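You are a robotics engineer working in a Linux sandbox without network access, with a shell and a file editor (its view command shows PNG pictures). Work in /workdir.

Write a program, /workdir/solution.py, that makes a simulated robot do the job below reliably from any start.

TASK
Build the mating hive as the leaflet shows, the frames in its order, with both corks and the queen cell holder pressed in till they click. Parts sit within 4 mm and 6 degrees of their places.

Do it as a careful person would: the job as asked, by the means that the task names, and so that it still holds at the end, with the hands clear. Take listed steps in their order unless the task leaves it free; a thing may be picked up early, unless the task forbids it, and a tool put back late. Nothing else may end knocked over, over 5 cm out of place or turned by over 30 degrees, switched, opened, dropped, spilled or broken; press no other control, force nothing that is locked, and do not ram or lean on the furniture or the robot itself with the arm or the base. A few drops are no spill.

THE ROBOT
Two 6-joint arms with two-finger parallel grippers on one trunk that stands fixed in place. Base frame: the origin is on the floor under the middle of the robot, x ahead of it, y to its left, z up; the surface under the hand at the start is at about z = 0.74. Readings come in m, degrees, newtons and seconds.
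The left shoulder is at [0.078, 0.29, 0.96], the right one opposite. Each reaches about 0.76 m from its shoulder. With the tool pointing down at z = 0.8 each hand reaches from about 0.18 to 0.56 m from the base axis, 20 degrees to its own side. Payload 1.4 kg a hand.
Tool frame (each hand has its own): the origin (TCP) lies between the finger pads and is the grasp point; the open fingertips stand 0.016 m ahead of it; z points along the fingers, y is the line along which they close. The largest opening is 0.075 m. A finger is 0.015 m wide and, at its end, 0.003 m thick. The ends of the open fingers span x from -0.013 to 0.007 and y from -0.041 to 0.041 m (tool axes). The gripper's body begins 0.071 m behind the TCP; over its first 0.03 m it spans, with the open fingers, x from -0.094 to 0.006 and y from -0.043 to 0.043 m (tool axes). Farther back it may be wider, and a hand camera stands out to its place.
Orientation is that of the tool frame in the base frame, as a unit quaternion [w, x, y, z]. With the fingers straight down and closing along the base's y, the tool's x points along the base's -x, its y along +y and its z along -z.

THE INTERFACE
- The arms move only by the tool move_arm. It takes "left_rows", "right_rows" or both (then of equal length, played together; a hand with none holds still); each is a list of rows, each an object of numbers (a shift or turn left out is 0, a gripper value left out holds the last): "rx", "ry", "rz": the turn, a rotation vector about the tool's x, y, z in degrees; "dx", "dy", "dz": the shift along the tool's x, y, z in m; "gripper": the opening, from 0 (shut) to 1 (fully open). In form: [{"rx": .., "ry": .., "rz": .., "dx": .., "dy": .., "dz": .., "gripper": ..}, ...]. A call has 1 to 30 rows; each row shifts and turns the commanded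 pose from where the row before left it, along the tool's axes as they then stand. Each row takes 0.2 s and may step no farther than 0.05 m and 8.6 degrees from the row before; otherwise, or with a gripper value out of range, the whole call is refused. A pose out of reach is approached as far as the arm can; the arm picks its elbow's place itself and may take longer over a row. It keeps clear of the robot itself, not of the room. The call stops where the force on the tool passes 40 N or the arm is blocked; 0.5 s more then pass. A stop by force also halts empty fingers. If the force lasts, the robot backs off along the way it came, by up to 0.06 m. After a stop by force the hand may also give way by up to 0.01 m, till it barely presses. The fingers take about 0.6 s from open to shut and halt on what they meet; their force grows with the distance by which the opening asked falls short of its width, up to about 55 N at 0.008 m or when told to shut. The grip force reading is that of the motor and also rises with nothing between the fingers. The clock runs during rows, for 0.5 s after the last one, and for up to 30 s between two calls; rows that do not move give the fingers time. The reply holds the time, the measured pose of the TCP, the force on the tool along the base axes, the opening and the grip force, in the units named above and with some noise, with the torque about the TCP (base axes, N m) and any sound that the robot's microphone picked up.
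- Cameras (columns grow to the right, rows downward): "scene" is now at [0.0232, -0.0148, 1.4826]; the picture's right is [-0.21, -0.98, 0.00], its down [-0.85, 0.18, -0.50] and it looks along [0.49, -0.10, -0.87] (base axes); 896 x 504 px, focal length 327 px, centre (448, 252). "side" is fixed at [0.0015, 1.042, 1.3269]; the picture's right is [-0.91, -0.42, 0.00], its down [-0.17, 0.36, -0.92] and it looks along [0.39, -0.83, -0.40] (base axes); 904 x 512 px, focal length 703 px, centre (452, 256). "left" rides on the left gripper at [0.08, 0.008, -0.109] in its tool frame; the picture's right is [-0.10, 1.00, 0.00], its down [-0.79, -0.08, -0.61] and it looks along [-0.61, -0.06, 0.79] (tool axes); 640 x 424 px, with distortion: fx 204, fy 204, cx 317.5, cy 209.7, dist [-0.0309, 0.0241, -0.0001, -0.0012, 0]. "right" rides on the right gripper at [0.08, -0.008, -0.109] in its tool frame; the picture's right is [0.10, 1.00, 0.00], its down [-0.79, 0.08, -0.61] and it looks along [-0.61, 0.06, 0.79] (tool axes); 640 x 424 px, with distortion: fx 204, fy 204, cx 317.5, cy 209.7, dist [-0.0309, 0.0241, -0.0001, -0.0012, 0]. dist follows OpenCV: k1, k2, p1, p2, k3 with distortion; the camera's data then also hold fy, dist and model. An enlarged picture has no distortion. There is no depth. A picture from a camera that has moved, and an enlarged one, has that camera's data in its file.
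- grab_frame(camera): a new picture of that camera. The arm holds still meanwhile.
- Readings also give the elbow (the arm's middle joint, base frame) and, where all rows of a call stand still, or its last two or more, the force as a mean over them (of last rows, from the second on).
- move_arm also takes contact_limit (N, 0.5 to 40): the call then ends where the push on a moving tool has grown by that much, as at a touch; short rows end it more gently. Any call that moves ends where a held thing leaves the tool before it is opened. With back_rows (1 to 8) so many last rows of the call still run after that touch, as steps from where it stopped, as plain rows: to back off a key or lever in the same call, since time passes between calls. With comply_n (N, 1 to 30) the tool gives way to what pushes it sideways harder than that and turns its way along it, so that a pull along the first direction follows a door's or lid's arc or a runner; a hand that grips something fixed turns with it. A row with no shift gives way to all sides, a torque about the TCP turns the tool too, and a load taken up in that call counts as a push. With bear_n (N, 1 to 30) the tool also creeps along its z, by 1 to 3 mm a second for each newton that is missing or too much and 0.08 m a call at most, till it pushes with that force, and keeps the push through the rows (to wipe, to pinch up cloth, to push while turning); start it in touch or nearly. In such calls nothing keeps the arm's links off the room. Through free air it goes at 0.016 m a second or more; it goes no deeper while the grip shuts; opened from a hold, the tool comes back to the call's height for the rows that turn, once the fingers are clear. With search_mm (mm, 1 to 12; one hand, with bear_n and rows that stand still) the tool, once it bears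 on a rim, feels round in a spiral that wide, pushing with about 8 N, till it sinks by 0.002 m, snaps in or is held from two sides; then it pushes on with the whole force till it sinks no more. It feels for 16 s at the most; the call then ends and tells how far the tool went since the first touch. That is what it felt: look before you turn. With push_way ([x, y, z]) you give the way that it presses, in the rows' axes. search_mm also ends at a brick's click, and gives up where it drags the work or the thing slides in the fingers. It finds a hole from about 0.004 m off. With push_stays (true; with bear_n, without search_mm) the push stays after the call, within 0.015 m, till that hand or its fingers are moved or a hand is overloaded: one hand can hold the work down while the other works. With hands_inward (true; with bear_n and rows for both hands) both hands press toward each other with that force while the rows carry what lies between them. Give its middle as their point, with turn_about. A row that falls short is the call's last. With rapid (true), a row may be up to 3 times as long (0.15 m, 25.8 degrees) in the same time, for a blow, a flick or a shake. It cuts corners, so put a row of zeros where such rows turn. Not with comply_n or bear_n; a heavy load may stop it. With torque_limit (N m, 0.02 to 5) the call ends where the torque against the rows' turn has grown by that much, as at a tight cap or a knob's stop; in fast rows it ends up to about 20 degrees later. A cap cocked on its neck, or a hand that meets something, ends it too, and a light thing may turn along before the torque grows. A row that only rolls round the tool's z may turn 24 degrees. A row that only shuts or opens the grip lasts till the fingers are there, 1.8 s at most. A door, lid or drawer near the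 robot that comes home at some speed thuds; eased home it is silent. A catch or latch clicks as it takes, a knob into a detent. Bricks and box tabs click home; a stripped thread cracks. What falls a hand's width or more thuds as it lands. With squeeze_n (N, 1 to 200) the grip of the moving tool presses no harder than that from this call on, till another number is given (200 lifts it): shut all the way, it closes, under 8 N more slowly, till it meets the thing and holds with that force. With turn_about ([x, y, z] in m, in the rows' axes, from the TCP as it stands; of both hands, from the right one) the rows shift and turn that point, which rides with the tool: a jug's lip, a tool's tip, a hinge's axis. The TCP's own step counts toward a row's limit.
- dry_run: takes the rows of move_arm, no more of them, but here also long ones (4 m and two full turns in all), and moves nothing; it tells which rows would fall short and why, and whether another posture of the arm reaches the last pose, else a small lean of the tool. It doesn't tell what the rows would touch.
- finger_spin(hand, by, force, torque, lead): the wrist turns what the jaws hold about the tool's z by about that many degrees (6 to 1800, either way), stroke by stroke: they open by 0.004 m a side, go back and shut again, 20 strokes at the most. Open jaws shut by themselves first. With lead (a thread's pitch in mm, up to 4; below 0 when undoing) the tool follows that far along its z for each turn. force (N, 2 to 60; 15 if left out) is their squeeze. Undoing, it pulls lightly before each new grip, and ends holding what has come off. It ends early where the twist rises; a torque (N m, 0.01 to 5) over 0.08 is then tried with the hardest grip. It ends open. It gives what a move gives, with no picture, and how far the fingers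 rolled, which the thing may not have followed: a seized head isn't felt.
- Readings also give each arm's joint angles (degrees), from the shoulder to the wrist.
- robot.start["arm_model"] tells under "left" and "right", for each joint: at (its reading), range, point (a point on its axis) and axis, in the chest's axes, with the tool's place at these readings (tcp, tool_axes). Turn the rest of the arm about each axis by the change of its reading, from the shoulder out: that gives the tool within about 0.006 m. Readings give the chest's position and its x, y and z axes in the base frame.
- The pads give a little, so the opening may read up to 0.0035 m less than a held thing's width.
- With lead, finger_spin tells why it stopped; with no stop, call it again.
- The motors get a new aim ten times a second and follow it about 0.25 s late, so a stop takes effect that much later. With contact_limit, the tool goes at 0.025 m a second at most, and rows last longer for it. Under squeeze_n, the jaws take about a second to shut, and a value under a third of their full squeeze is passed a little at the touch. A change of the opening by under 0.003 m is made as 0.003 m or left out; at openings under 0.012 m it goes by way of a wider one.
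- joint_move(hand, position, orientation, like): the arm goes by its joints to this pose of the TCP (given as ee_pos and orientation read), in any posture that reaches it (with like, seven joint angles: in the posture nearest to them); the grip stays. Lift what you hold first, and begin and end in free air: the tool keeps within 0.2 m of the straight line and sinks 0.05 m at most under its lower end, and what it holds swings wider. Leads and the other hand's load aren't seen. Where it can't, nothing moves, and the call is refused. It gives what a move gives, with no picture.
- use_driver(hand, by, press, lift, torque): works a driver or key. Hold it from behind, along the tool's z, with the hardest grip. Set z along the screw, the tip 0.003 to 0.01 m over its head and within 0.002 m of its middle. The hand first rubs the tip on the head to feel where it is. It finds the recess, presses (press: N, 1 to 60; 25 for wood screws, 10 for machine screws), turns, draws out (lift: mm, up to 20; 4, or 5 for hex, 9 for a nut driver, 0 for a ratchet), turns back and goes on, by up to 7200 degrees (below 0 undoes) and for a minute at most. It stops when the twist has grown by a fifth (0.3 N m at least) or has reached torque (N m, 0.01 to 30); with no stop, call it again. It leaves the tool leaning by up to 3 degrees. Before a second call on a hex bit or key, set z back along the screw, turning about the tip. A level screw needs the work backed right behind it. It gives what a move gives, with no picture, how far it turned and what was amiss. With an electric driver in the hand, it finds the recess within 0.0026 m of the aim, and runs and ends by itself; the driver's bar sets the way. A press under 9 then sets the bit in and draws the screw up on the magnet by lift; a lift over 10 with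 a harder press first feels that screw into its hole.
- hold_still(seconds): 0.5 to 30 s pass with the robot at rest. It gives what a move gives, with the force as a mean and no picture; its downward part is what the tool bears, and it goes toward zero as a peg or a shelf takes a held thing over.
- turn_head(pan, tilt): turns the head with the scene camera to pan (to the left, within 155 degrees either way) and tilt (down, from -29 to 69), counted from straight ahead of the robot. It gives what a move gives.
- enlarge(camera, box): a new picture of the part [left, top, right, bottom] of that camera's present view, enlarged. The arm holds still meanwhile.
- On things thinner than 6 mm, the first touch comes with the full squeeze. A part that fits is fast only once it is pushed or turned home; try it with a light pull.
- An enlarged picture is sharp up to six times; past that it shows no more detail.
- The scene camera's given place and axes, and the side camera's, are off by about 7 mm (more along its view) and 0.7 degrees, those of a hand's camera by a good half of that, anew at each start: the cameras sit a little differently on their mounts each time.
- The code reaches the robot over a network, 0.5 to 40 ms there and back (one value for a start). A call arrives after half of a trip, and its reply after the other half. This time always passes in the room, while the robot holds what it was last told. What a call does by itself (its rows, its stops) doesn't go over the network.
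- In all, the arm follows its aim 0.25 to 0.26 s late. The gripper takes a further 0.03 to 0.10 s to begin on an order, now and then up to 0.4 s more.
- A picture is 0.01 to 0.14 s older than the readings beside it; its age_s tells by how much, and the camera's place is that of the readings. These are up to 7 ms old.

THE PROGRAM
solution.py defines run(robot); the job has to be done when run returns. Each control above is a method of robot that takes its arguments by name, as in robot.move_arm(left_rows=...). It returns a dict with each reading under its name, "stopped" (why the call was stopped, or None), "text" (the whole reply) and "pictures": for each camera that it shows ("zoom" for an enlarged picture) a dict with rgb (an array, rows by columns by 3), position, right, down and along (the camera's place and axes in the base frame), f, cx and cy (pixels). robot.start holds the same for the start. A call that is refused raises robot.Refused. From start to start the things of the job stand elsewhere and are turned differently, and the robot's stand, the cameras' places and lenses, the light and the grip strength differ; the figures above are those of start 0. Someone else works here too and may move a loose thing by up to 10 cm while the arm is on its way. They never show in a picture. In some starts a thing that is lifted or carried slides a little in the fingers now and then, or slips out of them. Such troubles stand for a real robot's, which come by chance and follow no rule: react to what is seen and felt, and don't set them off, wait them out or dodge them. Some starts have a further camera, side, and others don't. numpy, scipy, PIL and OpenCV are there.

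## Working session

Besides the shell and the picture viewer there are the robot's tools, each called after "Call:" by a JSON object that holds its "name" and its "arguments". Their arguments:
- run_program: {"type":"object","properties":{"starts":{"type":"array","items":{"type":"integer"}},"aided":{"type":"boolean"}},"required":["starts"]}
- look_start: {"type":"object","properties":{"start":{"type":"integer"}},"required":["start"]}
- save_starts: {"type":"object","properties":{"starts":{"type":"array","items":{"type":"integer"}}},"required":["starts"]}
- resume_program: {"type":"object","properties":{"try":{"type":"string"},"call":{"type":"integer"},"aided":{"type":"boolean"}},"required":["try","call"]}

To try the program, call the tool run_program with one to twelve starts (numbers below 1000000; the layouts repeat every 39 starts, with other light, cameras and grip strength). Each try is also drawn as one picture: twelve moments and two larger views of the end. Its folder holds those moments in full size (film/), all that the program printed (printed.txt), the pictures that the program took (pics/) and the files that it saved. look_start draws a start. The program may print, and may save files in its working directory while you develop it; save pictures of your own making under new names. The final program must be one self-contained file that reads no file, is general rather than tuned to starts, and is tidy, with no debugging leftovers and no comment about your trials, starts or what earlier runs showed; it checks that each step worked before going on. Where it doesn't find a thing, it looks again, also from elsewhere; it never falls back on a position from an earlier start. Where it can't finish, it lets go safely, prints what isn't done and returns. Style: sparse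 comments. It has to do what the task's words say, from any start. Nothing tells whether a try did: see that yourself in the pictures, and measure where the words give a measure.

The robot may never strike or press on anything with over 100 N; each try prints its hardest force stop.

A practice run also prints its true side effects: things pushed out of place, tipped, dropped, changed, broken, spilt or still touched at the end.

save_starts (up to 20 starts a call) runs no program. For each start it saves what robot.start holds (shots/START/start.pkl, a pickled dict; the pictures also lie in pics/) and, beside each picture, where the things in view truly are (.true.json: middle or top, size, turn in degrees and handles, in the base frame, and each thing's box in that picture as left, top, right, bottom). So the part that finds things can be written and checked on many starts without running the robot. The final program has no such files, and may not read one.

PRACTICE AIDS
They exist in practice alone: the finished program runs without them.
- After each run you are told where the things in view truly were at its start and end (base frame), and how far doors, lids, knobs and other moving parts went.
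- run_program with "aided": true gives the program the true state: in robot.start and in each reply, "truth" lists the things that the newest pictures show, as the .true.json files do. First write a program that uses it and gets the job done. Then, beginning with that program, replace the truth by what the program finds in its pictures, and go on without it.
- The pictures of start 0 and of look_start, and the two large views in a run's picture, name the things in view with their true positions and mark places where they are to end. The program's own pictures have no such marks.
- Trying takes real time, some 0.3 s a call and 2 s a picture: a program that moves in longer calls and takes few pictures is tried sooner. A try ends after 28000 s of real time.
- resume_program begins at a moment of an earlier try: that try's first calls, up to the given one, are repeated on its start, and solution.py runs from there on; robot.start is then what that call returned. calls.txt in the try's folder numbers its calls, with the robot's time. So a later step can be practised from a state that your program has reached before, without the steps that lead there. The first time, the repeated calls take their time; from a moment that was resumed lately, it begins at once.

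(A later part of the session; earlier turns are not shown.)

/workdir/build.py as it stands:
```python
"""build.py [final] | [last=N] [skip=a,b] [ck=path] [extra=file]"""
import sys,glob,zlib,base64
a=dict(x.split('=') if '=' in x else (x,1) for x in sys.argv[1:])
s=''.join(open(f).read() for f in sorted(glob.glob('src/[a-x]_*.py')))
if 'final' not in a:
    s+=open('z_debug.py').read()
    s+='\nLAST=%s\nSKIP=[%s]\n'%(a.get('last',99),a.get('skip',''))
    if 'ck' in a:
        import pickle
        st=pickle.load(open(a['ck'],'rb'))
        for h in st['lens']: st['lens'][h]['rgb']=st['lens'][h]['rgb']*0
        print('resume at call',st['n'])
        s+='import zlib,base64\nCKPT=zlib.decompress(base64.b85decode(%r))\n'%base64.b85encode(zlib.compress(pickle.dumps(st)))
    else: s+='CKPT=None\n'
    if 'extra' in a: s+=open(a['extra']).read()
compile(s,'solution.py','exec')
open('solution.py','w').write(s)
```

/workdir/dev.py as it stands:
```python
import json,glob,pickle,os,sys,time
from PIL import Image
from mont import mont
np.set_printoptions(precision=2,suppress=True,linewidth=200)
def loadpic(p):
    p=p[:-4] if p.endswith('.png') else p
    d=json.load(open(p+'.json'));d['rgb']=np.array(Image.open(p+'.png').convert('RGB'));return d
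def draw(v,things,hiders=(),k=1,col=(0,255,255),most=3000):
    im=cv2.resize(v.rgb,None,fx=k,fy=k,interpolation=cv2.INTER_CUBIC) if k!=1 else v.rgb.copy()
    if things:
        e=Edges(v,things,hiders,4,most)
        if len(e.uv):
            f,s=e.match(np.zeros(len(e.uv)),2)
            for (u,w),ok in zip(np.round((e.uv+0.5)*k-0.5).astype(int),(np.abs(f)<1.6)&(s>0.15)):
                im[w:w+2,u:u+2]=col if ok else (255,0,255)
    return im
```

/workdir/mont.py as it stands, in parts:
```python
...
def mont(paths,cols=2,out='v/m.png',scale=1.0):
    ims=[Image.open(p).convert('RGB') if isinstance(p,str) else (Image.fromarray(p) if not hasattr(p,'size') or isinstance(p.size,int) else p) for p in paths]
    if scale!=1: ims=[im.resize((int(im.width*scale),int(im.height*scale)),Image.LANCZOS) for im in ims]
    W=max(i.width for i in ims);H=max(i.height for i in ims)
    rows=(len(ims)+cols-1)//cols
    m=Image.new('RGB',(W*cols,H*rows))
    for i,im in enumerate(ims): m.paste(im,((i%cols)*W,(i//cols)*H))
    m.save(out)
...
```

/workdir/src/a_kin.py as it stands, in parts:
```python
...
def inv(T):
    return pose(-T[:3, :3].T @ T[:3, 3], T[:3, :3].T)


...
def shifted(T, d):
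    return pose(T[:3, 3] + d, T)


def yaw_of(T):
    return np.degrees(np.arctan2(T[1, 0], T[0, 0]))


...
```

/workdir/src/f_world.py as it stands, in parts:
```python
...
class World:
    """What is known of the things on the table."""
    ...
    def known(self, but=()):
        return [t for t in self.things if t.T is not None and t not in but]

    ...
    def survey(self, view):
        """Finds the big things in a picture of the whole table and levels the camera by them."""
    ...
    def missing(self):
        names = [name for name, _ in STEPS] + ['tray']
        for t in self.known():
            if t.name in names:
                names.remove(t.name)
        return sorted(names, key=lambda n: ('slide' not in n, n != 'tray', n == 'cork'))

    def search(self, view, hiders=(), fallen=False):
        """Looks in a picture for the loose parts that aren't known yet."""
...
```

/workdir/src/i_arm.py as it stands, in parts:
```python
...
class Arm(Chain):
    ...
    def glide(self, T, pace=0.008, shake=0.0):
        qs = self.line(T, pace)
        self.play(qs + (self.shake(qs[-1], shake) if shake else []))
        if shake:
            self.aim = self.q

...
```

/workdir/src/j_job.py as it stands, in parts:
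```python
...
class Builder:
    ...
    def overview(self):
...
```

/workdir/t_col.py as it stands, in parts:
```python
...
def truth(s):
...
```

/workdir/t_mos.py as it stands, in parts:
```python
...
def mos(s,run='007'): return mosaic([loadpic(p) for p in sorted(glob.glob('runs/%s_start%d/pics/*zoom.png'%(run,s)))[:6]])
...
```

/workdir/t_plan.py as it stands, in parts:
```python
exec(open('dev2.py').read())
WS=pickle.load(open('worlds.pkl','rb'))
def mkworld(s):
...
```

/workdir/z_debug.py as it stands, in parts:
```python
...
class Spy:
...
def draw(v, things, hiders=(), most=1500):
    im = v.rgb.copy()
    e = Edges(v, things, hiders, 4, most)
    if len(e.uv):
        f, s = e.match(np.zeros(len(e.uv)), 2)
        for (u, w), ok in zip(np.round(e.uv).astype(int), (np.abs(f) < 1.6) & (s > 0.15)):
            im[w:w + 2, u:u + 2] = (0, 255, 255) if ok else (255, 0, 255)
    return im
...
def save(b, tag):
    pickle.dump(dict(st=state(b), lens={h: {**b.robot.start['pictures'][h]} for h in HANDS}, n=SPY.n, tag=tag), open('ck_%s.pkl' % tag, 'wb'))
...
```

View /workdir/start0/pics/000_scene.png

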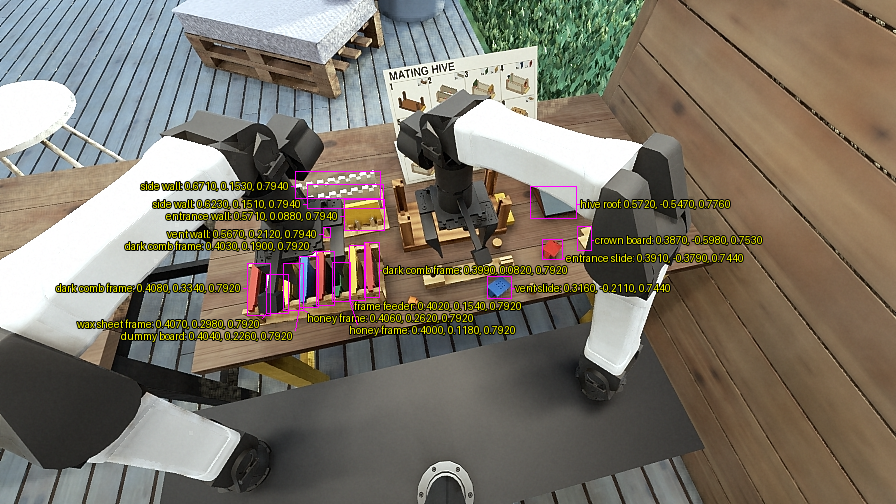

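```bash
cd /workdir; cat dev2.py t_world.py t_mos.py | head -80; ls v | head -50; ls runs/007_start0 runs/007_start0/pics
```

```text
import glob
for f in sorted(glob.glob('src/[a-x]_*.py')): exec(compile(open(f).read(),f,'exec'))
exec(open('dev.py').read())
exec(open('t_col.py').read().split('\nif __name__')[0])
WS={};ims=[]
for s in map(int,sys.argv[1:]):
    v=mos(s);t0=time.time();w=World();w.survey(v);w.search(v)
    tr=truth(s);err=[min((t.centre-o.centre for o in w.known() if o.name==t.name),key=np.linalg.norm,default=np.ones(3)) for t in tr]
    h=w['hive'].T;lf=(inv(h)@w['leaflet'].T)
    print(s,'hive',h[:2,3]*1e3,round(yaw_of(h)),'leaflet',lf[:2,3]*1e3,round(yaw_of(lf)),'err',np.mean(err,0)*1e3,np.std(err,0)*1e3,'missing',w.missing(),'unsure',[t.name for t in w.known() if not t.sure],'%.0fs'%(time.time()-t0),flush=True)
    WS[s]=[(t.name,t.T,t.base and t.base.name,t.sure) for t in w.things]
    ims.append(draw(v,w.known(),most=500)[:,900:2000])
pickle.dump(WS,open('worlds.pkl','wb'));mont(ims,4,scale=0.42)
exec(open('dev2.py').read())
def mos(s,run='007'): return mosaic([loadpic(p) for p in sorted(glob.glob('runs/%s_start%d/pics/*zoom.png'%(run,s)))[:6]])
if __name__=='__main__':
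    V=[mos(s) for s in range(10)]
    print([(v.size,round(v.f)) for v in V])
    mont([v.rgb for v in V[:8]],2,scale=0.37)
m.png
m2.png
m3.png
p1.txt
p2.txt
runs/007_start0:
calls.txt
film
film.png
pics
printed.txt
solution.py

runs/007_start0/pics:
000_left.json
000_left.png
000_right.json
000_right.png
000_scene.json
000_scene.png
000_side.json
000_side.png
007_zoom.json
007_zoom.png
008_zoom.json
008_zoom.png
009_zoom.json
009_zoom.png
010_zoom.json
010_zoom.png
011_zoom.json
011_zoom.png
012_zoom.json
012_zoom.png
```

```bash
cd /workdir && cat > x_survey.py <<'EOF'
def run(robot):
    global SPY
    SPY = robot = Spy(robot)
    b = Builder(robot)
    for arm in b.arms:
        arm.glide(shifted(arm.T, Z * max(0, 1.0 - arm.T[2, 3])))
    b.overview()
EOF
python3 build.py extra=x_survey.py; cat dev.py t_col.py | head -70; cat runs/012_start8/printed.txt | tail -30
```

```text
import json,glob,pickle,os,sys,time
from PIL import Image
from mont import mont
np.set_printoptions(precision=2,suppress=True,linewidth=200)
def loadpic(p):
    p=p[:-4] if p.endswith('.png') else p
    d=json.load(open(p+'.json'));d['rgb']=np.array(Image.open(p+'.png').convert('RGB'));return d
def draw(v,things,hiders=(),k=1,col=(0,255,255),most=3000):
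    im=cv2.resize(v.rgb,None,fx=k,fy=k,interpolation=cv2.INTER_CUBIC) if k!=1 else v.rgb.copy()
    if things:
        e=Edges(v,things,hiders,4,most)
        if len(e.uv):
            f,s=e.match(np.zeros(len(e.uv)),2)
            for (u,w),ok in zip(np.round((e.uv+0.5)*k-0.5).astype(int),(np.abs(f)<1.6)&(s>0.15)):
                im[w:w+2,u:u+2]=col if ok else (255,0,255)
    return im
exec(open('t_mos.py').read().split('if __name__')[0])
NAME={'frame feeder':'feeder','dark comb frame':'dark frame','wax sheet frame':'wax frame','dummy board':'dummy','hive roof':'roof'}
def truth(s):
    d=json.load(open('shots/%d/pics/000_scene.true.json'%s))['things'];out=[]
    for t in d:
        n=NAME.get(t['name'],t['name'])
        if 'slide' in n: continue
        sh=SHAPES[n];yaw=t['yaw']
        if 'frame' in n or n in('dummy',): yaw+=90
        if n=='feeder' and t['centre'][2]>0.785: yaw+=90
        elif n=='feeder': yaw+=90
        out.append(Thing(n,sh,pose(t['centre'])@turn(Z,yaw)@pose(-sh.centre)))
    return out
HIVE={0:(541,-143,-90),}
if __name__=='__main__':
  st={}
  for s in range(10):
    v=mos(s);T=truth(s)
    u=Unknown([v],v.T[:3,3],leeway(7,0.7));sh=fit([v],T,[],[u],most=200)
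    print(s,u.ways@u.x*[1e3,1e3,1e3,57,57,57],np.round([x[0] for x in sh.values()],1))
    uv=np.stack(np.meshgrid(np.arange(0,2640,4.),np.arange(0,990,4.)),-1).reshape(-1,2)
    d,who,paint,shade=v.cast(uv,T);t=v.tone[uv[:,1].astype(int),uv[:,0].astype(int)]
    p=v.on_level(uv,0.74);m=(who<0)&(p[:,0]>0.3)&(p[:,0]<0.7)&(np.abs(p[:,1]+0.15)<0.55)
    tb=np.median(t[m],0);st.setdefault(('table',0),[]).append(tb)
    for k,n in enumerate(PAINT):
        for j,mm in enumerate((shade>0.9,shade<0.8)):
            m=(paint==k)&mm&(who>=0)
            if m.sum()>20: st.setdefault((n,j),[]).append(np.median(t[m],0)-tb)
  for k,a in st.items():
    a=np.array(a);print(k,a.mean(0),a.std(0),'model',tone(np.array(PAINT[k[0]])*(1,0.66)[k[1]])-tone(PAINT['table'])*(k[0]!='table'))
side wall the side wall is not where it was
entrance wall the entrance wall does not go in
vent slide the vent slide is not where it was
vent slide the vent slide is not where it was
vent slide the vent slide is not where it was
vent slide the vent slide is not where it was
entrance slide no way to handle the entrance slide
entrance slide no way to handle the entrance slide
entrance slide no way to handle the entrance slide
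entrance slide no way to handle the entrance slide
```

Call:
{"name": "run_program", "arguments": {"starts": [10,11,12,13,14,15,16,17,18,19], "aided": true}}

```text
start 10: the program ran to its end; ended at 23 s after 13 calls; force stops 0; side effects: none; picture: runs/013_start10/film.png
truly, at the start (base frame, m): side wall middle [0.543, 0.112, 0.794], turned -79.0 degrees; side wall middle [0.59, 0.122, 0.794], turned -79.0 degrees; entrance wall middle [0.503, 0.041, 0.794], turned -79.0 degrees; entrance slide middle [0.407, -0.37, 0.744], turned 2.0 degrees; vent wall middle [0.478, 0.162, 0.794], turned -79.0 degrees; vent slide middle [0.408, -0.188, 0.747], turned 136.0 degrees; frame feeder middle [0.527, 0.286, 0.78], turned 84.0 degrees; honey frame middle [0.361, 0.192, 0.792], turned -91.0 degrees; dark comb frame middle [0.358, 0.012, 0.792], turned -91.0 degrees; dark comb frame middle [0.362, 0.264, 0.792], turned -91.0 degrees; dark comb frame middle [0.36, 0.12, 0.792], turned -91.0 degrees; honey frame middle [0.358, 0.048, 0.792], turned -91.0 degrees; wax sheet frame middle [0.362, 0.228, 0.792], turned -91.0 degrees; dummy board middle [0.36, 0.156, 0.792], turned -91.0 degrees; crown board middle [0.357, -0.577, 0.753], turned -92.0 degrees; hive roof middle [0.538, -0.575, 0.776], turned -90.0 degrees
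truly, at the end (base frame, m): side wall middle [0.543, 0.112, 0.794], turned -79.0 degrees; side wall middle [0.59, 0.122, 0.794], turned -79.0 degrees; entrance wall middle [0.503, 0.041, 0.794], turned -79.0 degrees; entrance slide middle [0.407, -0.37, 0.744], turned 2.0 degrees; vent wall middle [0.478, 0.162, 0.794], turned -79.0 degrees; vent slide middle [0.408, -0.188, 0.747], turned 136.0 degrees; frame feeder middle [0.527, 0.286, 0.78], turned 84.0 degrees; honey frame middle [0.361, 0.192, 0.792], turned -91.0 degrees; dark comb frame middle [0.358, 0.012, 0.792], turned -91.0 degrees; dark comb frame middle [0.362, 0.264, 0.792], turned -91.0 degrees; dark comb frame middle [0.36, 0.12, 0.792], turned -91.0 degrees; honey frame middle [0.358, 0.048, 0.792], turned -91.0 degrees; wax sheet frame middle [0.362, 0.228, 0.792], turned -91.0 degrees; dummy board middle [0.36, 0.156, 0.792], turned -91.0 degrees; crown board middle [0.357, -0.577, 0.753], turned -92.0 degrees; hive roof middle [0.538, -0.575, 0.776], turned -90.0 degrees

start 11: the program ran to its end; ended at 23 s after 13 calls; force stops 0; side effects: none; picture: runs/013_start11/film.png
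truly, at the start (base frame, m): side wall middle [0.495, 0.241, 0.794], turned -92.0 degrees; side wall middle [0.543, 0.239, 0.794], turned -92.0 degrees; entrance wall middle [0.439, 0.181, 0.794], turned -92.0 degrees; entrance slide middle [0.278, 0.035, 0.751], turned -101.0 degrees; vent wall middle [0.443, 0.304, 0.794], turned -92.0 degrees; vent slide middle [0.286, -0.24, 0.744], turned 93.0 degrees; frame feeder middle [0.191, 0.212, 0.78], turned 2.0 degrees; honey frame middle [0.303, 0.287, 0.792], turned -94.0 degrees; dark comb frame middle [0.29, 0.107, 0.792], turned -94.0 degrees; dark comb frame middle [0.309, 0.359, 0.792], turned -94.0 degrees; dark comb frame middle [0.298, 0.215, 0.792], turned -94.0 degrees; honey frame middle [0.293, 0.143, 0.792], turned -94.0 degrees; wax sheet frame middle [0.306, 0.323, 0.792], turned -94.0 degrees; dummy board middle [0.301, 0.251, 0.792], turned -94.0 degrees; crown board middle [0.291, -0.453, 0.753], turned -73.0 degrees; hive roof middle [0.506, -0.448, 0.776], turned 86.0 degrees
truly, at the end (base frame, m): side wall middle [0.495, 0.241, 0.794], turned -92.0 degrees; side wall middle [0.543, 0.239, 0.794], turned -92.0 degrees; entrance wall middle [0.439, 0.181, 0.794], turned -92.0 degrees; entrance slide middle [0.278, 0.035, 0.751], turned -101.0 degrees; vent wall middle [0.443, 0.304, 0.794], turned -92.0 degrees; vent slide middle [0.286, -0.24, 0.744], turned 93.0 degrees; frame feeder middle [0.191, 0.212, 0.78], turned 2.0 degrees; honey frame middle [0.303, 0.287, 0.792], turned -94.0 degrees; dark comb frame middle [0.29, 0.107, 0.792], turned -94.0 degrees; dark comb frame middle [0.309, 0.359, 0.792], turned -94.0 degrees; dark comb frame middle [0.298, 0.215, 0.792], turned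 -94.0 degrees; honey frame middle [0.293, 0.143, 0.792], turned -94.0 degrees; wax sheet frame middle [0.306, 0.323, 0.792], turned -94.0 degrees; dummy board middle [0.301, 0.251, 0.792], turned -94.0 degrees; crown board middle [0.291, -0.453, 0.753], turned -73.0 degrees; hive roof middle [0.506, -0.448, 0.776], turned 86.0 degrees

start 12: the program ran to its end; ended at 19 s after 12 calls; force stops 0; side effects: none; picture: runs/013_start12/film.png
truly, at the start (base frame, m): side wall middle [0.472, 0.15, 0.794], turned -89.0 degrees; side wall middle [0.52, 0.151, 0.794], turned -89.0 degrees; entrance wall middle [0.419, 0.087, 0.794], turned -89.0 degrees; entrance slide middle [0.336, -0.102, 0.744], turned -142.0 degrees; vent wall middle [0.417, 0.211, 0.794], turned -89.0 degrees; vent slide middle [0.201, -0.231, 0.744], turned 168.0 degrees; frame feeder middle [0.576, 0.243, 0.78], turned 0.0 degrees; honey frame middle [0.299, 0.244, 0.792], turned -88.0 degrees; dark comb frame middle [0.306, 0.064, 0.792], turned -88.0 degrees; dark comb frame middle [0.297, 0.316, 0.792], turned -88.0 degrees; dark comb frame middle [0.302, 0.172, 0.792], turned -88.0 degrees; honey frame middle [0.305, 0.1, 0.792], turned -88.0 degrees; wax sheet frame middle [0.298, 0.28, 0.792], turned -88.0 degrees; dummy board middle [0.301, 0.208, 0.792], turned -88.0 degrees; crown board middle [0.288, -0.42, 0.753], turned -89.0 degrees; hive roof middle [0.464, -0.478, 0.776], turned -88.0 degrees
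truly, at the end (base frame, m): side wall middle [0.472, 0.15, 0.794], turned -89.0 degrees; side wall middle [0.52, 0.151, 0.794], turned -89.0 degrees; entrance wall middle [0.419, 0.087, 0.794], turned -89.0 degrees; entrance slide middle [0.336, -0.102, 0.744], turned -142.0 degrees; vent wall middle [0.417, 0.211, 0.794], turned -89.0 degrees; vent slide middle [0.201, -0.231, 0.744], turned 168.0 degrees; frame feeder middle [0.576, 0.243, 0.78], turned 0.0 degrees; honey frame middle [0.299, 0.244, 0.792], turned -88.0 degrees; dark comb frame middle [0.306, 0.064, 0.792], turned -88.0 degrees; dark comb frame middle [0.297, 0.316, 0.792], turned -88.0 degrees; dark comb frame middle [0.302, 0.172, 0.792], turned -88.0 degrees; honey frame middle [0.305, 0.1, 0.792], turned -88.0 degrees; wax sheet frame middle [0.298, 0.28, 0.792], turned -88.0 degrees; dummy board middle [0.301, 0.208, 0.792], turned -88.0 degrees; crown board middle [0.288, -0.42, 0.753], turned -89.0 degrees; hive roof middle [0.464, -0.478, 0.776], turned -88.0 degrees

start 13: the program ran to its end; ended at 23 s after 13 calls; force stops 0; side effects: none; picture: runs/013_start13/film.png
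truly, at the start (base frame, m): side wall middle [0.486, 0.096, 0.794], turned -96.0 degrees; side wall middle [0.533, 0.091, 0.794], turned -96.0 degrees; entrance wall middle [0.426, 0.039, 0.794], turned -96.0 degrees; entrance slide middle [0.332, -0.248, 0.751], turned -86.0 degrees; vent wall middle [0.438, 0.163, 0.794], turned -96.0 degrees; vent slide middle [0.213, -0.338, 0.744], turned 159.0 degrees; frame feeder middle [0.302, 0.072, 0.792], turned -92.0 degrees; honey frame middle [0.306, 0.18, 0.792], turned -92.0 degrees; dark comb frame middle [0.298, 0.0, 0.792], turned -92.0 degrees; dark comb frame middle [0.309, 0.252, 0.792], turned -92.0 degrees; dark comb frame middle [0.303, 0.108, 0.792], turned -92.0 degrees; honey frame middle [0.3, 0.036, 0.792], turned -92.0 degrees; wax sheet frame middle [0.308, 0.216, 0.792], turned -92.0 degrees; dummy board middle [0.305, 0.144, 0.792], turned -92.0 degrees; crown board middle [0.25, -0.593, 0.753], turned -91.0 degrees; hive roof middle [0.461, -0.607, 0.776], turned -90.0 degrees
truly, at the end (base frame, m): side wall middle [0.486, 0.096, 0.794], turned -96.0 degrees; side wall middle [0.533, 0.091, 0.794], turned -96.0 degrees; entrance wall middle [0.426, 0.039, 0.794], turned -96.0 degrees; entrance slide middle [0.332, -0.248, 0.751], turned -86.0 degrees; vent wall middle [0.438, 0.163, 0.794], turned -96.0 degrees; vent slide middle [0.213, -0.338, 0.744], turned 159.0 degrees; frame feeder middle [0.302, 0.072, 0.792], turned -92.0 degrees; honey frame middle [0.306, 0.18, 0.792], turned -92.0 degrees; dark comb frame middle [0.298, 0.0, 0.792], turned -92.0 degrees; dark comb frame middle [0.309, 0.252, 0.792], turned -92.0 degrees; dark comb frame middle [0.303, 0.108, 0.792], turned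 -92.0 degrees; honey frame middle [0.3, 0.036, 0.792], turned -92.0 degrees; wax sheet frame middle [0.308, 0.216, 0.792], turned -92.0 degrees; dummy board middle [0.305, 0.144, 0.792], turned -92.0 degrees; crown board middle [0.25, -0.593, 0.753], turned -91.0 degrees; hive roof middle [0.461, -0.607, 0.776], turned -90.0 degrees

start 14: the program ran to its end; ended at 24 s after 13 calls; force stops 0; side effects: none; picture: runs/013_start14/film.png
truly, at the start (base frame, m): side wall middle [0.551, 0.107, 0.794], turned -77.0 degrees; side wall middle [0.597, 0.117, 0.794], turned -77.0 degrees; entrance wall middle [0.512, 0.034, 0.794], turned -77.0 degrees; entrance slide middle [0.39, -0.33, 0.744], turned -143.0 degrees; vent wall middle [0.485, 0.155, 0.794], turned -77.0 degrees; vent slide middle [0.263, -0.239, 0.744], turned -25.0 degrees; frame feeder middle [0.287, 0.307, 0.78], turned -83.0 degrees; honey frame middle [0.317, 0.174, 0.792], turned -87.0 degrees; dark comb frame middle [0.327, -0.006, 0.792], turned -87.0 degrees; dark comb frame middle [0.313, 0.246, 0.792], turned -87.0 degrees; dark comb frame middle [0.321, 0.102, 0.792], turned -87.0 degrees; honey frame middle [0.325, 0.03, 0.792], turned -87.0 degrees; wax sheet frame middle [0.315, 0.21, 0.792], turned -87.0 degrees; dummy board middle [0.319, 0.138, 0.792], turned -87.0 degrees; crown board middle [0.347, -0.549, 0.753], turned -75.0 degrees; hive roof middle [0.61, -0.565, 0.776], turned -69.0 degrees
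truly, at the end (base frame, m): side wall middle [0.551, 0.107, 0.794], turned -77.0 degrees; side wall middle [0.597, 0.117, 0.794], turned -77.0 degrees; entrance wall middle [0.512, 0.034, 0.794], turned -77.0 degrees; entrance slide middle [0.39, -0.33, 0.744], turned -143.0 degrees; vent wall middle [0.485, 0.155, 0.794], turned -77.0 degrees; vent slide middle [0.263, -0.239, 0.744], turned -25.0 degrees; frame feeder middle [0.287, 0.307, 0.78], turned -83.0 degrees; honey frame middle [0.317, 0.174, 0.792], turned -87.0 degrees; dark comb frame middle [0.327, -0.006, 0.792], turned -87.0 degrees; dark comb frame middle [0.313, 0.246, 0.792], turned -87.0 degrees; dark comb frame middle [0.321, 0.102, 0.792], turned -87.0 degrees; honey frame middle [0.325, 0.03, 0.792], turned -87.0 degrees; wax sheet frame middle [0.315, 0.21, 0.792], turned -87.0 degrees; dummy board middle [0.319, 0.138, 0.792], turned -87.0 degrees; crown board middle [0.347, -0.549, 0.753], turned -75.0 degrees; hive roof middle [0.61, -0.565, 0.776], turned -69.0 degrees

start 15: the program ran to its end; ended at 23 s after 13 calls; force stops 0; side effects: none; picture: runs/013_start15/film.png
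truly, at the start (base frame, m): side wall middle [0.485, 0.219, 0.794], turned -104.0 degrees; side wall middle [0.532, 0.208, 0.794], turned -104.0 degrees; entrance wall middle [0.418, 0.172, 0.794], turned -104.0 degrees; entrance slide middle [0.236, -0.14, 0.749], turned 150.0 degrees; vent wall middle [0.448, 0.293, 0.794], turned -104.0 degrees; vent slide middle [0.561, -0.019, 0.744], turned 132.0 degrees; frame feeder middle [0.243, 0.046, 0.78], turned -97.0 degrees; honey frame middle [0.283, 0.311, 0.792], turned -98.0 degrees; dark comb frame middle [0.257, 0.133, 0.792], turned -98.0 degrees; dark comb frame middle [0.293, 0.383, 0.792], turned -98.0 degrees; dark comb frame middle [0.273, 0.24, 0.792], turned -98.0 degrees; honey frame middle [0.262, 0.169, 0.792], turned -98.0 degrees; wax sheet frame middle [0.288, 0.347, 0.792], turned -98.0 degrees; dummy board middle [0.278, 0.276, 0.792], turned -98.0 degrees; crown board middle [0.303, -0.462, 0.753], turned -81.0 degrees; hive roof middle [0.562, -0.449, 0.776], turned -112.0 degrees
truly, at the end (base frame, m): side wall middle [0.485, 0.219, 0.794], turned -104.0 degrees; side wall middle [0.532, 0.208, 0.794], turned -104.0 degrees; entrance wall middle [0.418, 0.172, 0.794], turned -104.0 degrees; entrance slide middle [0.236, -0.14, 0.749], turned 150.0 degrees; vent wall middle [0.448, 0.293, 0.794], turned -104.0 degrees; vent slide middle [0.561, -0.019, 0.744], turned 132.0 degrees; frame feeder middle [0.243, 0.046, 0.78], turned -97.0 degrees; honey frame middle [0.283, 0.311, 0.792], turned -98.0 degrees; dark comb frame middle [0.257, 0.133, 0.792], turned -98.0 degrees; dark comb frame middle [0.293, 0.383, 0.792], turned -98.0 degrees; dark comb frame middle [0.273, 0.24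, 0.792], turned -98.0 degrees; honey frame middle [0.262, 0.169, 0.792], turned -98.0 degrees; wax sheet frame middle [0.288, 0.347, 0.792], turned -98.0 degrees; dummy board middle [0.278, 0.276, 0.792], turned -98.0 degrees; crown board middle [0.303, -0.462, 0.753], turned -81.0 degrees; hive roof middle [0.562, -0.449, 0.776], turned -112.0 degrees

start 16: the program ran to its end; ended at 23 s after 13 calls; force stops 0; side effects: none; picture: runs/013_start16/film.png
truly, at the start (base frame, m): side wall middle [0.522, 0.211, 0.794], turned -94.0 degrees; side wall middle [0.57, 0.207, 0.794], turned -94.0 degrees; entrance wall middle [0.464, 0.153, 0.794], turned -94.0 degrees; entrance slide middle [0.578, -0.206, 0.744], turned -72.0 degrees; vent wall middle [0.473, 0.277, 0.794], turned -94.0 degrees; vent slide middle [0.309, -0.297, 0.744], turned 150.0 degrees; frame feeder middle [0.239, 0.383, 0.78], turned -33.0 degrees; honey frame middle [0.29, 0.226, 0.792], turned -90.0 degrees; dark comb frame middle [0.29, 0.046, 0.792], turned -90.0 degrees; dark comb frame middle [0.29, 0.298, 0.792], turned -90.0 degrees; dark comb frame middle [0.29, 0.154, 0.792], turned -90.0 degrees; honey frame middle [0.29, 0.082, 0.792], turned -90.0 degrees; wax sheet frame middle [0.29, 0.262, 0.792], turned -90.0 degrees; dummy board middle [0.29, 0.19, 0.792], turned -90.0 degrees; crown board middle [0.293, -0.525, 0.753], turned -86.0 degrees; hive roof middle [0.562, -0.491, 0.776], turned -159.0 degrees
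truly, at the end (base frame, m): side wall middle [0.522, 0.211, 0.794], turned -94.0 degrees; side wall middle [0.57, 0.207, 0.794], turned -94.0 degrees; entrance wall middle [0.464, 0.153, 0.794], turned -94.0 degrees; entrance slide middle [0.578, -0.206, 0.744], turned -72.0 degrees; vent wall middle [0.473, 0.277, 0.794], turned -94.0 degrees; vent slide middle [0.309, -0.297, 0.744], turned 150.0 degrees; frame feeder middle [0.239, 0.383, 0.78], turned -33.0 degrees; honey frame middle [0.29, 0.226, 0.792], turned -90.0 degrees; dark comb frame middle [0.29, 0.046, 0.792], turned -90.0 degrees; dark comb frame middle [0.29, 0.298, 0.792], turned -90.0 degrees; dark comb frame middle [0.29, 0.154, 0.792], turned -90.0 degrees; honey frame middle [0.29, 0.082, 0.792], turned -90.0 degrees; wax sheet frame middle [0.29, 0.262, 0.792], turned -90.0 degrees; dummy board middle [0.29, 0.19, 0.792], turned -90.0 degrees; crown board middle [0.293, -0.525, 0.753], turned -86.0 degrees; hive roof middle [0.562, -0.491, 0.776], turned -159.0 degrees

start 17: the program ran to its end; ended at 24 s after 13 calls; force stops 0; side effects: none; picture: runs/013_start17/film.png
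truly, at the start (base frame, m): side wall middle [0.606, 0.101, 0.794], turned -81.0 degrees; side wall middle [0.653, 0.109, 0.794], turned -81.0 degrees; entrance wall middle [0.563, 0.031, 0.794], turned -81.0 degrees; entrance slide middle [0.652, -0.321, 0.744], turned -171.0 degrees; vent wall middle [0.543, 0.153, 0.794], turned -81.0 degrees; vent slide middle [0.298, -0.163, 0.744], turned 99.0 degrees; frame feeder middle [0.406, 0.315, 0.78], turned 118.0 degrees; honey frame middle [0.39, 0.176, 0.792], turned -90.0 degrees; dark comb frame middle [0.39, -0.004, 0.792], turned -90.0 degrees; dark comb frame middle [0.39, 0.248, 0.792], turned -90.0 degrees; dark comb frame middle [0.39, 0.104, 0.792], turned -90.0 degrees; honey frame middle [0.39, 0.032, 0.792], turned -90.0 degrees; wax sheet frame middle [0.39, 0.212, 0.792], turned -90.0 degrees; dummy board middle [0.39, 0.14, 0.792], turned -90.0 degrees; crown board middle [0.364, -0.514, 0.753], turned -92.0 degrees; hive roof middle [0.569, -0.54, 0.776], turned -96.0 degrees
truly, at the end (base frame, m): side wall middle [0.606, 0.101, 0.794], turned -81.0 degrees; side wall middle [0.653, 0.109, 0.794], turned -81.0 degrees; entrance wall middle [0.563, 0.031, 0.794], turned -81.0 degrees; entrance slide middle [0.652, -0.321, 0.744], turned -171.0 degrees; vent wall middle [0.543, 0.153, 0.794], turned -81.0 degrees; vent slide middle [0.298, -0.163, 0.744], turned 99.0 degrees; frame feeder middle [0.406, 0.315, 0.78], turned 118.0 degrees; honey frame middle [0.39, 0.176, 0.792], turned -90.0 degrees; dark comb frame middle [0.39, -0.004, 0.792], turned -90.0 degrees; dark comb frame middle [0.39, 0.248, 0.792], turned -90.0 degrees; dark comb frame middle [0.39, 0.104, 0.792], turned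 -90.0 degrees; honey frame middle [0.39, 0.032, 0.792], turned -90.0 degrees; wax sheet frame middle [0.39, 0.212, 0.792], turned -90.0 degrees; dummy board middle [0.39, 0.14, 0.792], turned -90.0 degrees; crown board middle [0.364, -0.514, 0.753], turned -92.0 degrees; hive roof middle [0.569, -0.54, 0.776], turned -96.0 degrees

start 18: the program ran to its end; ended at 23 s after 13 calls; force stops 0; side effects: none; picture: runs/013_start18/film.png
truly, at the start (base frame, m): side wall middle [0.449, 0.207, 0.794], turned -101.0 degrees; side wall middle [0.496, 0.198, 0.794], turned -101.0 degrees; entrance wall middle [0.385, 0.156, 0.794], turned -101.0 degrees; entrance slide middle [0.234, -0.283, 0.744], turned 70.0 degrees; vent wall middle [0.408, 0.278, 0.794], turned -101.0 degrees; vent slide middle [0.257, -0.118, 0.747], turned -54.0 degrees; frame feeder middle [0.34, 0.369, 0.78], turned 91.0 degrees; honey frame middle [0.259, 0.232, 0.792], turned -88.0 degrees; dark comb frame middle [0.266, 0.052, 0.792], turned -88.0 degrees; dark comb frame middle [0.256, 0.304, 0.792], turned -88.0 degrees; dark comb frame middle [0.262, 0.16, 0.792], turned -88.0 degrees; honey frame middle [0.265, 0.088, 0.792], turned -88.0 degrees; wax sheet frame middle [0.257, 0.268, 0.792], turned -88.0 degrees; dummy board middle [0.26, 0.196, 0.792], turned -88.0 degrees; crown board middle [0.312, -0.481, 0.753], turned 91.0 degrees; hive roof middle [0.502, -0.508, 0.776], turned -82.0 degrees
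truly, at the end (base frame, m): side wall middle [0.449, 0.207, 0.794], turned -101.0 degrees; side wall middle [0.496, 0.198, 0.794], turned -101.0 degrees; entrance wall middle [0.385, 0.156, 0.794], turned -101.0 degrees; entrance slide middle [0.234, -0.283, 0.744], turned 70.0 degrees; vent wall middle [0.408, 0.278, 0.794], turned -101.0 degrees; vent slide middle [0.257, -0.118, 0.747], turned -54.0 degrees; frame feeder middle [0.34, 0.369, 0.78], turned 91.0 degrees; honey frame middle [0.259, 0.232, 0.792], turned -88.0 degrees; dark comb frame middle [0.266, 0.052, 0.792], turned -88.0 degrees; dark comb frame middle [0.256, 0.304, 0.792], turned -88.0 degrees; dark comb frame middle [0.262, 0.16, 0.792], turned -88.0 degrees; honey frame middle [0.265, 0.088, 0.792], turned -88.0 degrees; wax sheet frame middle [0.257, 0.268, 0.792], turned -88.0 degrees; dummy board middle [0.26, 0.196, 0.792], turned -88.0 degrees; crown board middle [0.312, -0.481, 0.753], turned 91.0 degrees; hive roof middle [0.502, -0.508, 0.776], turned -82.0 degrees

start 19: the program ran to its end; ended at 24 s after 13 calls; force stops 0; side effects: none; picture: runs/013_start19/film.png
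truly, at the start (base frame, m): side wall middle [0.48, 0.106, 0.794], turned -91.0 degrees; side wall middle [0.528, 0.105, 0.794], turned -91.0 degrees; entrance wall middle [0.425, 0.045, 0.794], turned -91.0 degrees; entrance slide middle [0.209, -0.194, 0.744], turned -28.0 degrees; vent wall middle [0.427, 0.169, 0.794], turned -91.0 degrees; vent slide middle [0.319, -0.424, 0.744], turned -40.0 degrees; frame feeder middle [0.198, -0.067, 0.78], turned 0.0 degrees; honey frame middle [0.293, 0.149, 0.792], turned -86.0 degrees; dark comb frame middle [0.304, -0.03, 0.792], turned -86.0 degrees; dark comb frame middle [0.289, 0.221, 0.792], turned -86.0 degrees; dark comb frame middle [0.298, 0.077, 0.792], turned -86.0 degrees; honey frame middle [0.302, 0.005, 0.792], turned -86.0 degrees; wax sheet frame middle [0.291, 0.185, 0.792], turned -86.0 degrees; dummy board middle [0.295, 0.113, 0.792], turned -86.0 degrees; crown board middle [0.355, -0.637, 0.753], turned -99.0 degrees; hive roof middle [0.583, -0.615, 0.776], turned -69.0 degrees
truly, at the end (base frame, m): side wall middle [0.48, 0.106, 0.794], turned -91.0 degrees; side wall middle [0.528, 0.105, 0.794], turned -91.0 degrees; entrance wall middle [0.425, 0.045, 0.794], turned -91.0 degrees; entrance slide middle [0.209, -0.194, 0.744], turned -28.0 degrees; vent wall middle [0.427, 0.169, 0.794], turned -91.0 degrees; vent slide middle [0.319, -0.424, 0.744], turned -40.0 degrees; frame feeder middle [0.198, -0.067, 0.78], turned 0.0 degrees; honey frame middle [0.293, 0.149, 0.792], turned -86.0 degrees; dark comb frame middle [0.304, -0.03, 0.792], turned -86.0 degrees; dark comb frame middle [0.289, 0.221, 0.792], turned -86.0 degrees; dark comb frame middle [0.298, 0.077, 0.792],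 turned -86.0 degrees; honey frame middle [0.302, 0.005, 0.792], turned -86.0 degrees; wax sheet frame middle [0.291, 0.185, 0.792], turned -86.0 degrees; dummy board middle [0.295, 0.113, 0.792], turned -86.0 degrees; crown board middle [0.355, -0.637, 0.753], turned -99.0 degrees; hive roof middle [0.583, -0.615, 0.776], turned -69.0 degrees
```

```bash
cd /workdir && sed -i "s/^def mos(s,run='007'): return/def mos(s,run=None):\n    run=run or ('007' if s<10 else '013')\n    return/" t_mos.py && cat > t_world.py <<'EOF'
exec(open('t_col.py').read().split('\nif __name__')[0])
os.makedirs('ws',exist_ok=True)
for s in map(int,sys.argv[1:]):
    v=mos(s);t0=time.time();w=World();w.survey(v);w.search(v)
    tr=truth(s);err=[min((t.centre-o.centre for o in w.known() if o.name==t.name),key=np.linalg.norm,default=np.ones(3)) for t in tr]
    h=w['hive'].T;lf=(inv(h)@w['leaflet'].T)
    print(s,'hive',(h[:2,3]*1e3).round(),round(yaw_of(h)),'err',(np.mean(err,0)*1e3).round(1),(np.std(err,0)*1e3).round(1),'missing',w.missing(),'unsure',[t.name for t in w.known() if not t.sure],'%.0fs'%(time.time()-t0),flush=True)
    pickle.dump([(t.name,t.T,t.base and t.base.name,t.sure) for t in w.things],open('ws/%d.pkl'%s,'wb'))
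    Image.fromarray(draw(v,w.known(),most=500)).save('ws/%d.jpg'%s,quality=90)
EOF
sed -i "s#^WS=pickle.load(open('worlds.pkl','rb'))#WS={int(f[3:-4]):pickle.load(open(f,'rb')) for f in glob.glob('ws/*.pkl')}#" t_plan.py
export OMP_NUM_THREADS=1 OPENBLAS_NUM_THREADS=1; (python3 t_world.py 0 1 2 3 4 5 6 7 8 9 > v/p1.txt 2>&1 &) ; python3 t_world.py 10 11 12 13 14 15 16 17 18 19 > v/p2.txt 2>&1; sleep 20; cat v/p1.txt v/p2.txt
```

```text
0 hive [ 539. -133.] -90 err [ 2.1 -6.5 -0. ] [2.  0.8 0.1] missing [] unsure [] 7s
1 hive [ 439. -180.] -90 err [  1.9 -10.2   0.3] [0.6 0.5 1.3] missing ['cork'] unsure ['holder'] 9s
2 hive [ 492. -142.] -90 err [-2.5  1.5 -0. ] [0.6 0.2 0.1] missing [] unsure [] 8s
3 hive [ 446. -146.] -90 err [-4.7  5.9 -0. ] [0.7 0.9 0.1] missing [] unsure [] 7s
4 hive [ 441. -251.] -91 err [-4.7  9.4 -0. ] [3.9 1.9 0.1] missing [] unsure [] 8s
5 hive [ 493. -284.] -89 err [ 0.1 -4.9  0.1] [4.  2.  0.4] missing [] unsure [] 7s
6 hive [ 573. -192.] -90 err [15.   0.4 -0. ] [2.6 5.4 0.1] missing [] unsure [] 13s
7 hive [ 490. -145.] -90 err [-1.5  4.4 -0. ] [1.7 0.9 0.1] missing [] unsure [] 6s
8 hive [ 440. -136.] -89 err [ 2.  -3.2  0.2] [2.5 1.1 0.7] missing [] unsure [] 6s
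9 hive [ 604. -188.] -90 err [-10.9  -2.   -0. ] [2.8 1.2 0.1] missing [] unsure [] 8s
10 hive [ 535. -195.] -91 err [2.5 2.8 0.1] [3.4 1.4 0.4] missing [] unsure [] 8s
11 hive [445. -88.] -90 err [-4.1 -2.1  0.1] [1.4 0.7 0.4] missing [] unsure [] 6s
12 hive [ 439. -137.] -90 err [-0.2 -3.2 -0.1] [0.9 0.5 0.2] missing [] unsure [] 7s
13 hive [ 441. -236.] -89 err [ 1.3 -3.6 -0. ] [2.9 1.  0.1] missing [] unsure [] 7s
14 hive [ 476. -205.] -90 err [12.  13.5  0.1] [1.8 1.5 0.4] missing [] unsure [] 9s
15 hive [437. -80.] -89 err [ 6.  -9.6  0.1] [3.9 1.4 0.6] missing [] unsure [] 7s
16 hive [ 435. -144.] -90 err [4.8 3.9 0.2] [0.5 0.9 0.8] missing [] unsure [] 13s
17 hive [ 542. -181.] -89 err [143.2 135.8 143.1] [349.8 352.8 349.8] missing ['honey frame', 'honey frame'] unsure [] 11s
18 hive [ 442. -140.] -90 err [-4.4 -0.3  0.2] [2.1 0.7 0.8] missing [] unsure ['holder'] 10s
19 hive [ 431. -252.] -91 err [4.5 9.7 0.1] [5.3 2.4 0.5] missing [] unsure [] 7s
```

```bash
cd /workdir && python3 - <<'EOF'
from PIL import Image
import numpy as np
from mont import mont
ims=[np.array(Image.open('ws/%d.jpg'%s))[60:900,550:2350] for s in (1,10,11,14,15,16,17,18)]
mont(ims,2,scale=0.52)
EOF
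cat mont.py
```

```text
import sys
from PIL import Image
def mont(paths,cols=2,out='v/m.png',scale=1.0):
    ims=[Image.open(p).convert('RGB') if isinstance(p,str) else (Image.fromarray(p) if not hasattr(p,'size') or isinstance(p.size,int) else p) for p in paths]
    if scale!=1: ims=[im.resize((int(im.width*scale),int(im.height*scale)),Image.LANCZOS) for im in ims]
    W=max(i.width for i in ims);H=max(i.height for i in ims)
    rows=(len(ims)+cols-1)//cols
    m=Image.new('RGB',(W*cols,H*rows))
    for i,im in enumerate(ims): m.paste(im,((i%cols)*W,(i//cols)*H))
    m.save(out)
if __name__=='__main__':
    mont(sys.argv[4:],int(sys.argv[2]),sys.argv[1],float(sys.argv[3]))
```

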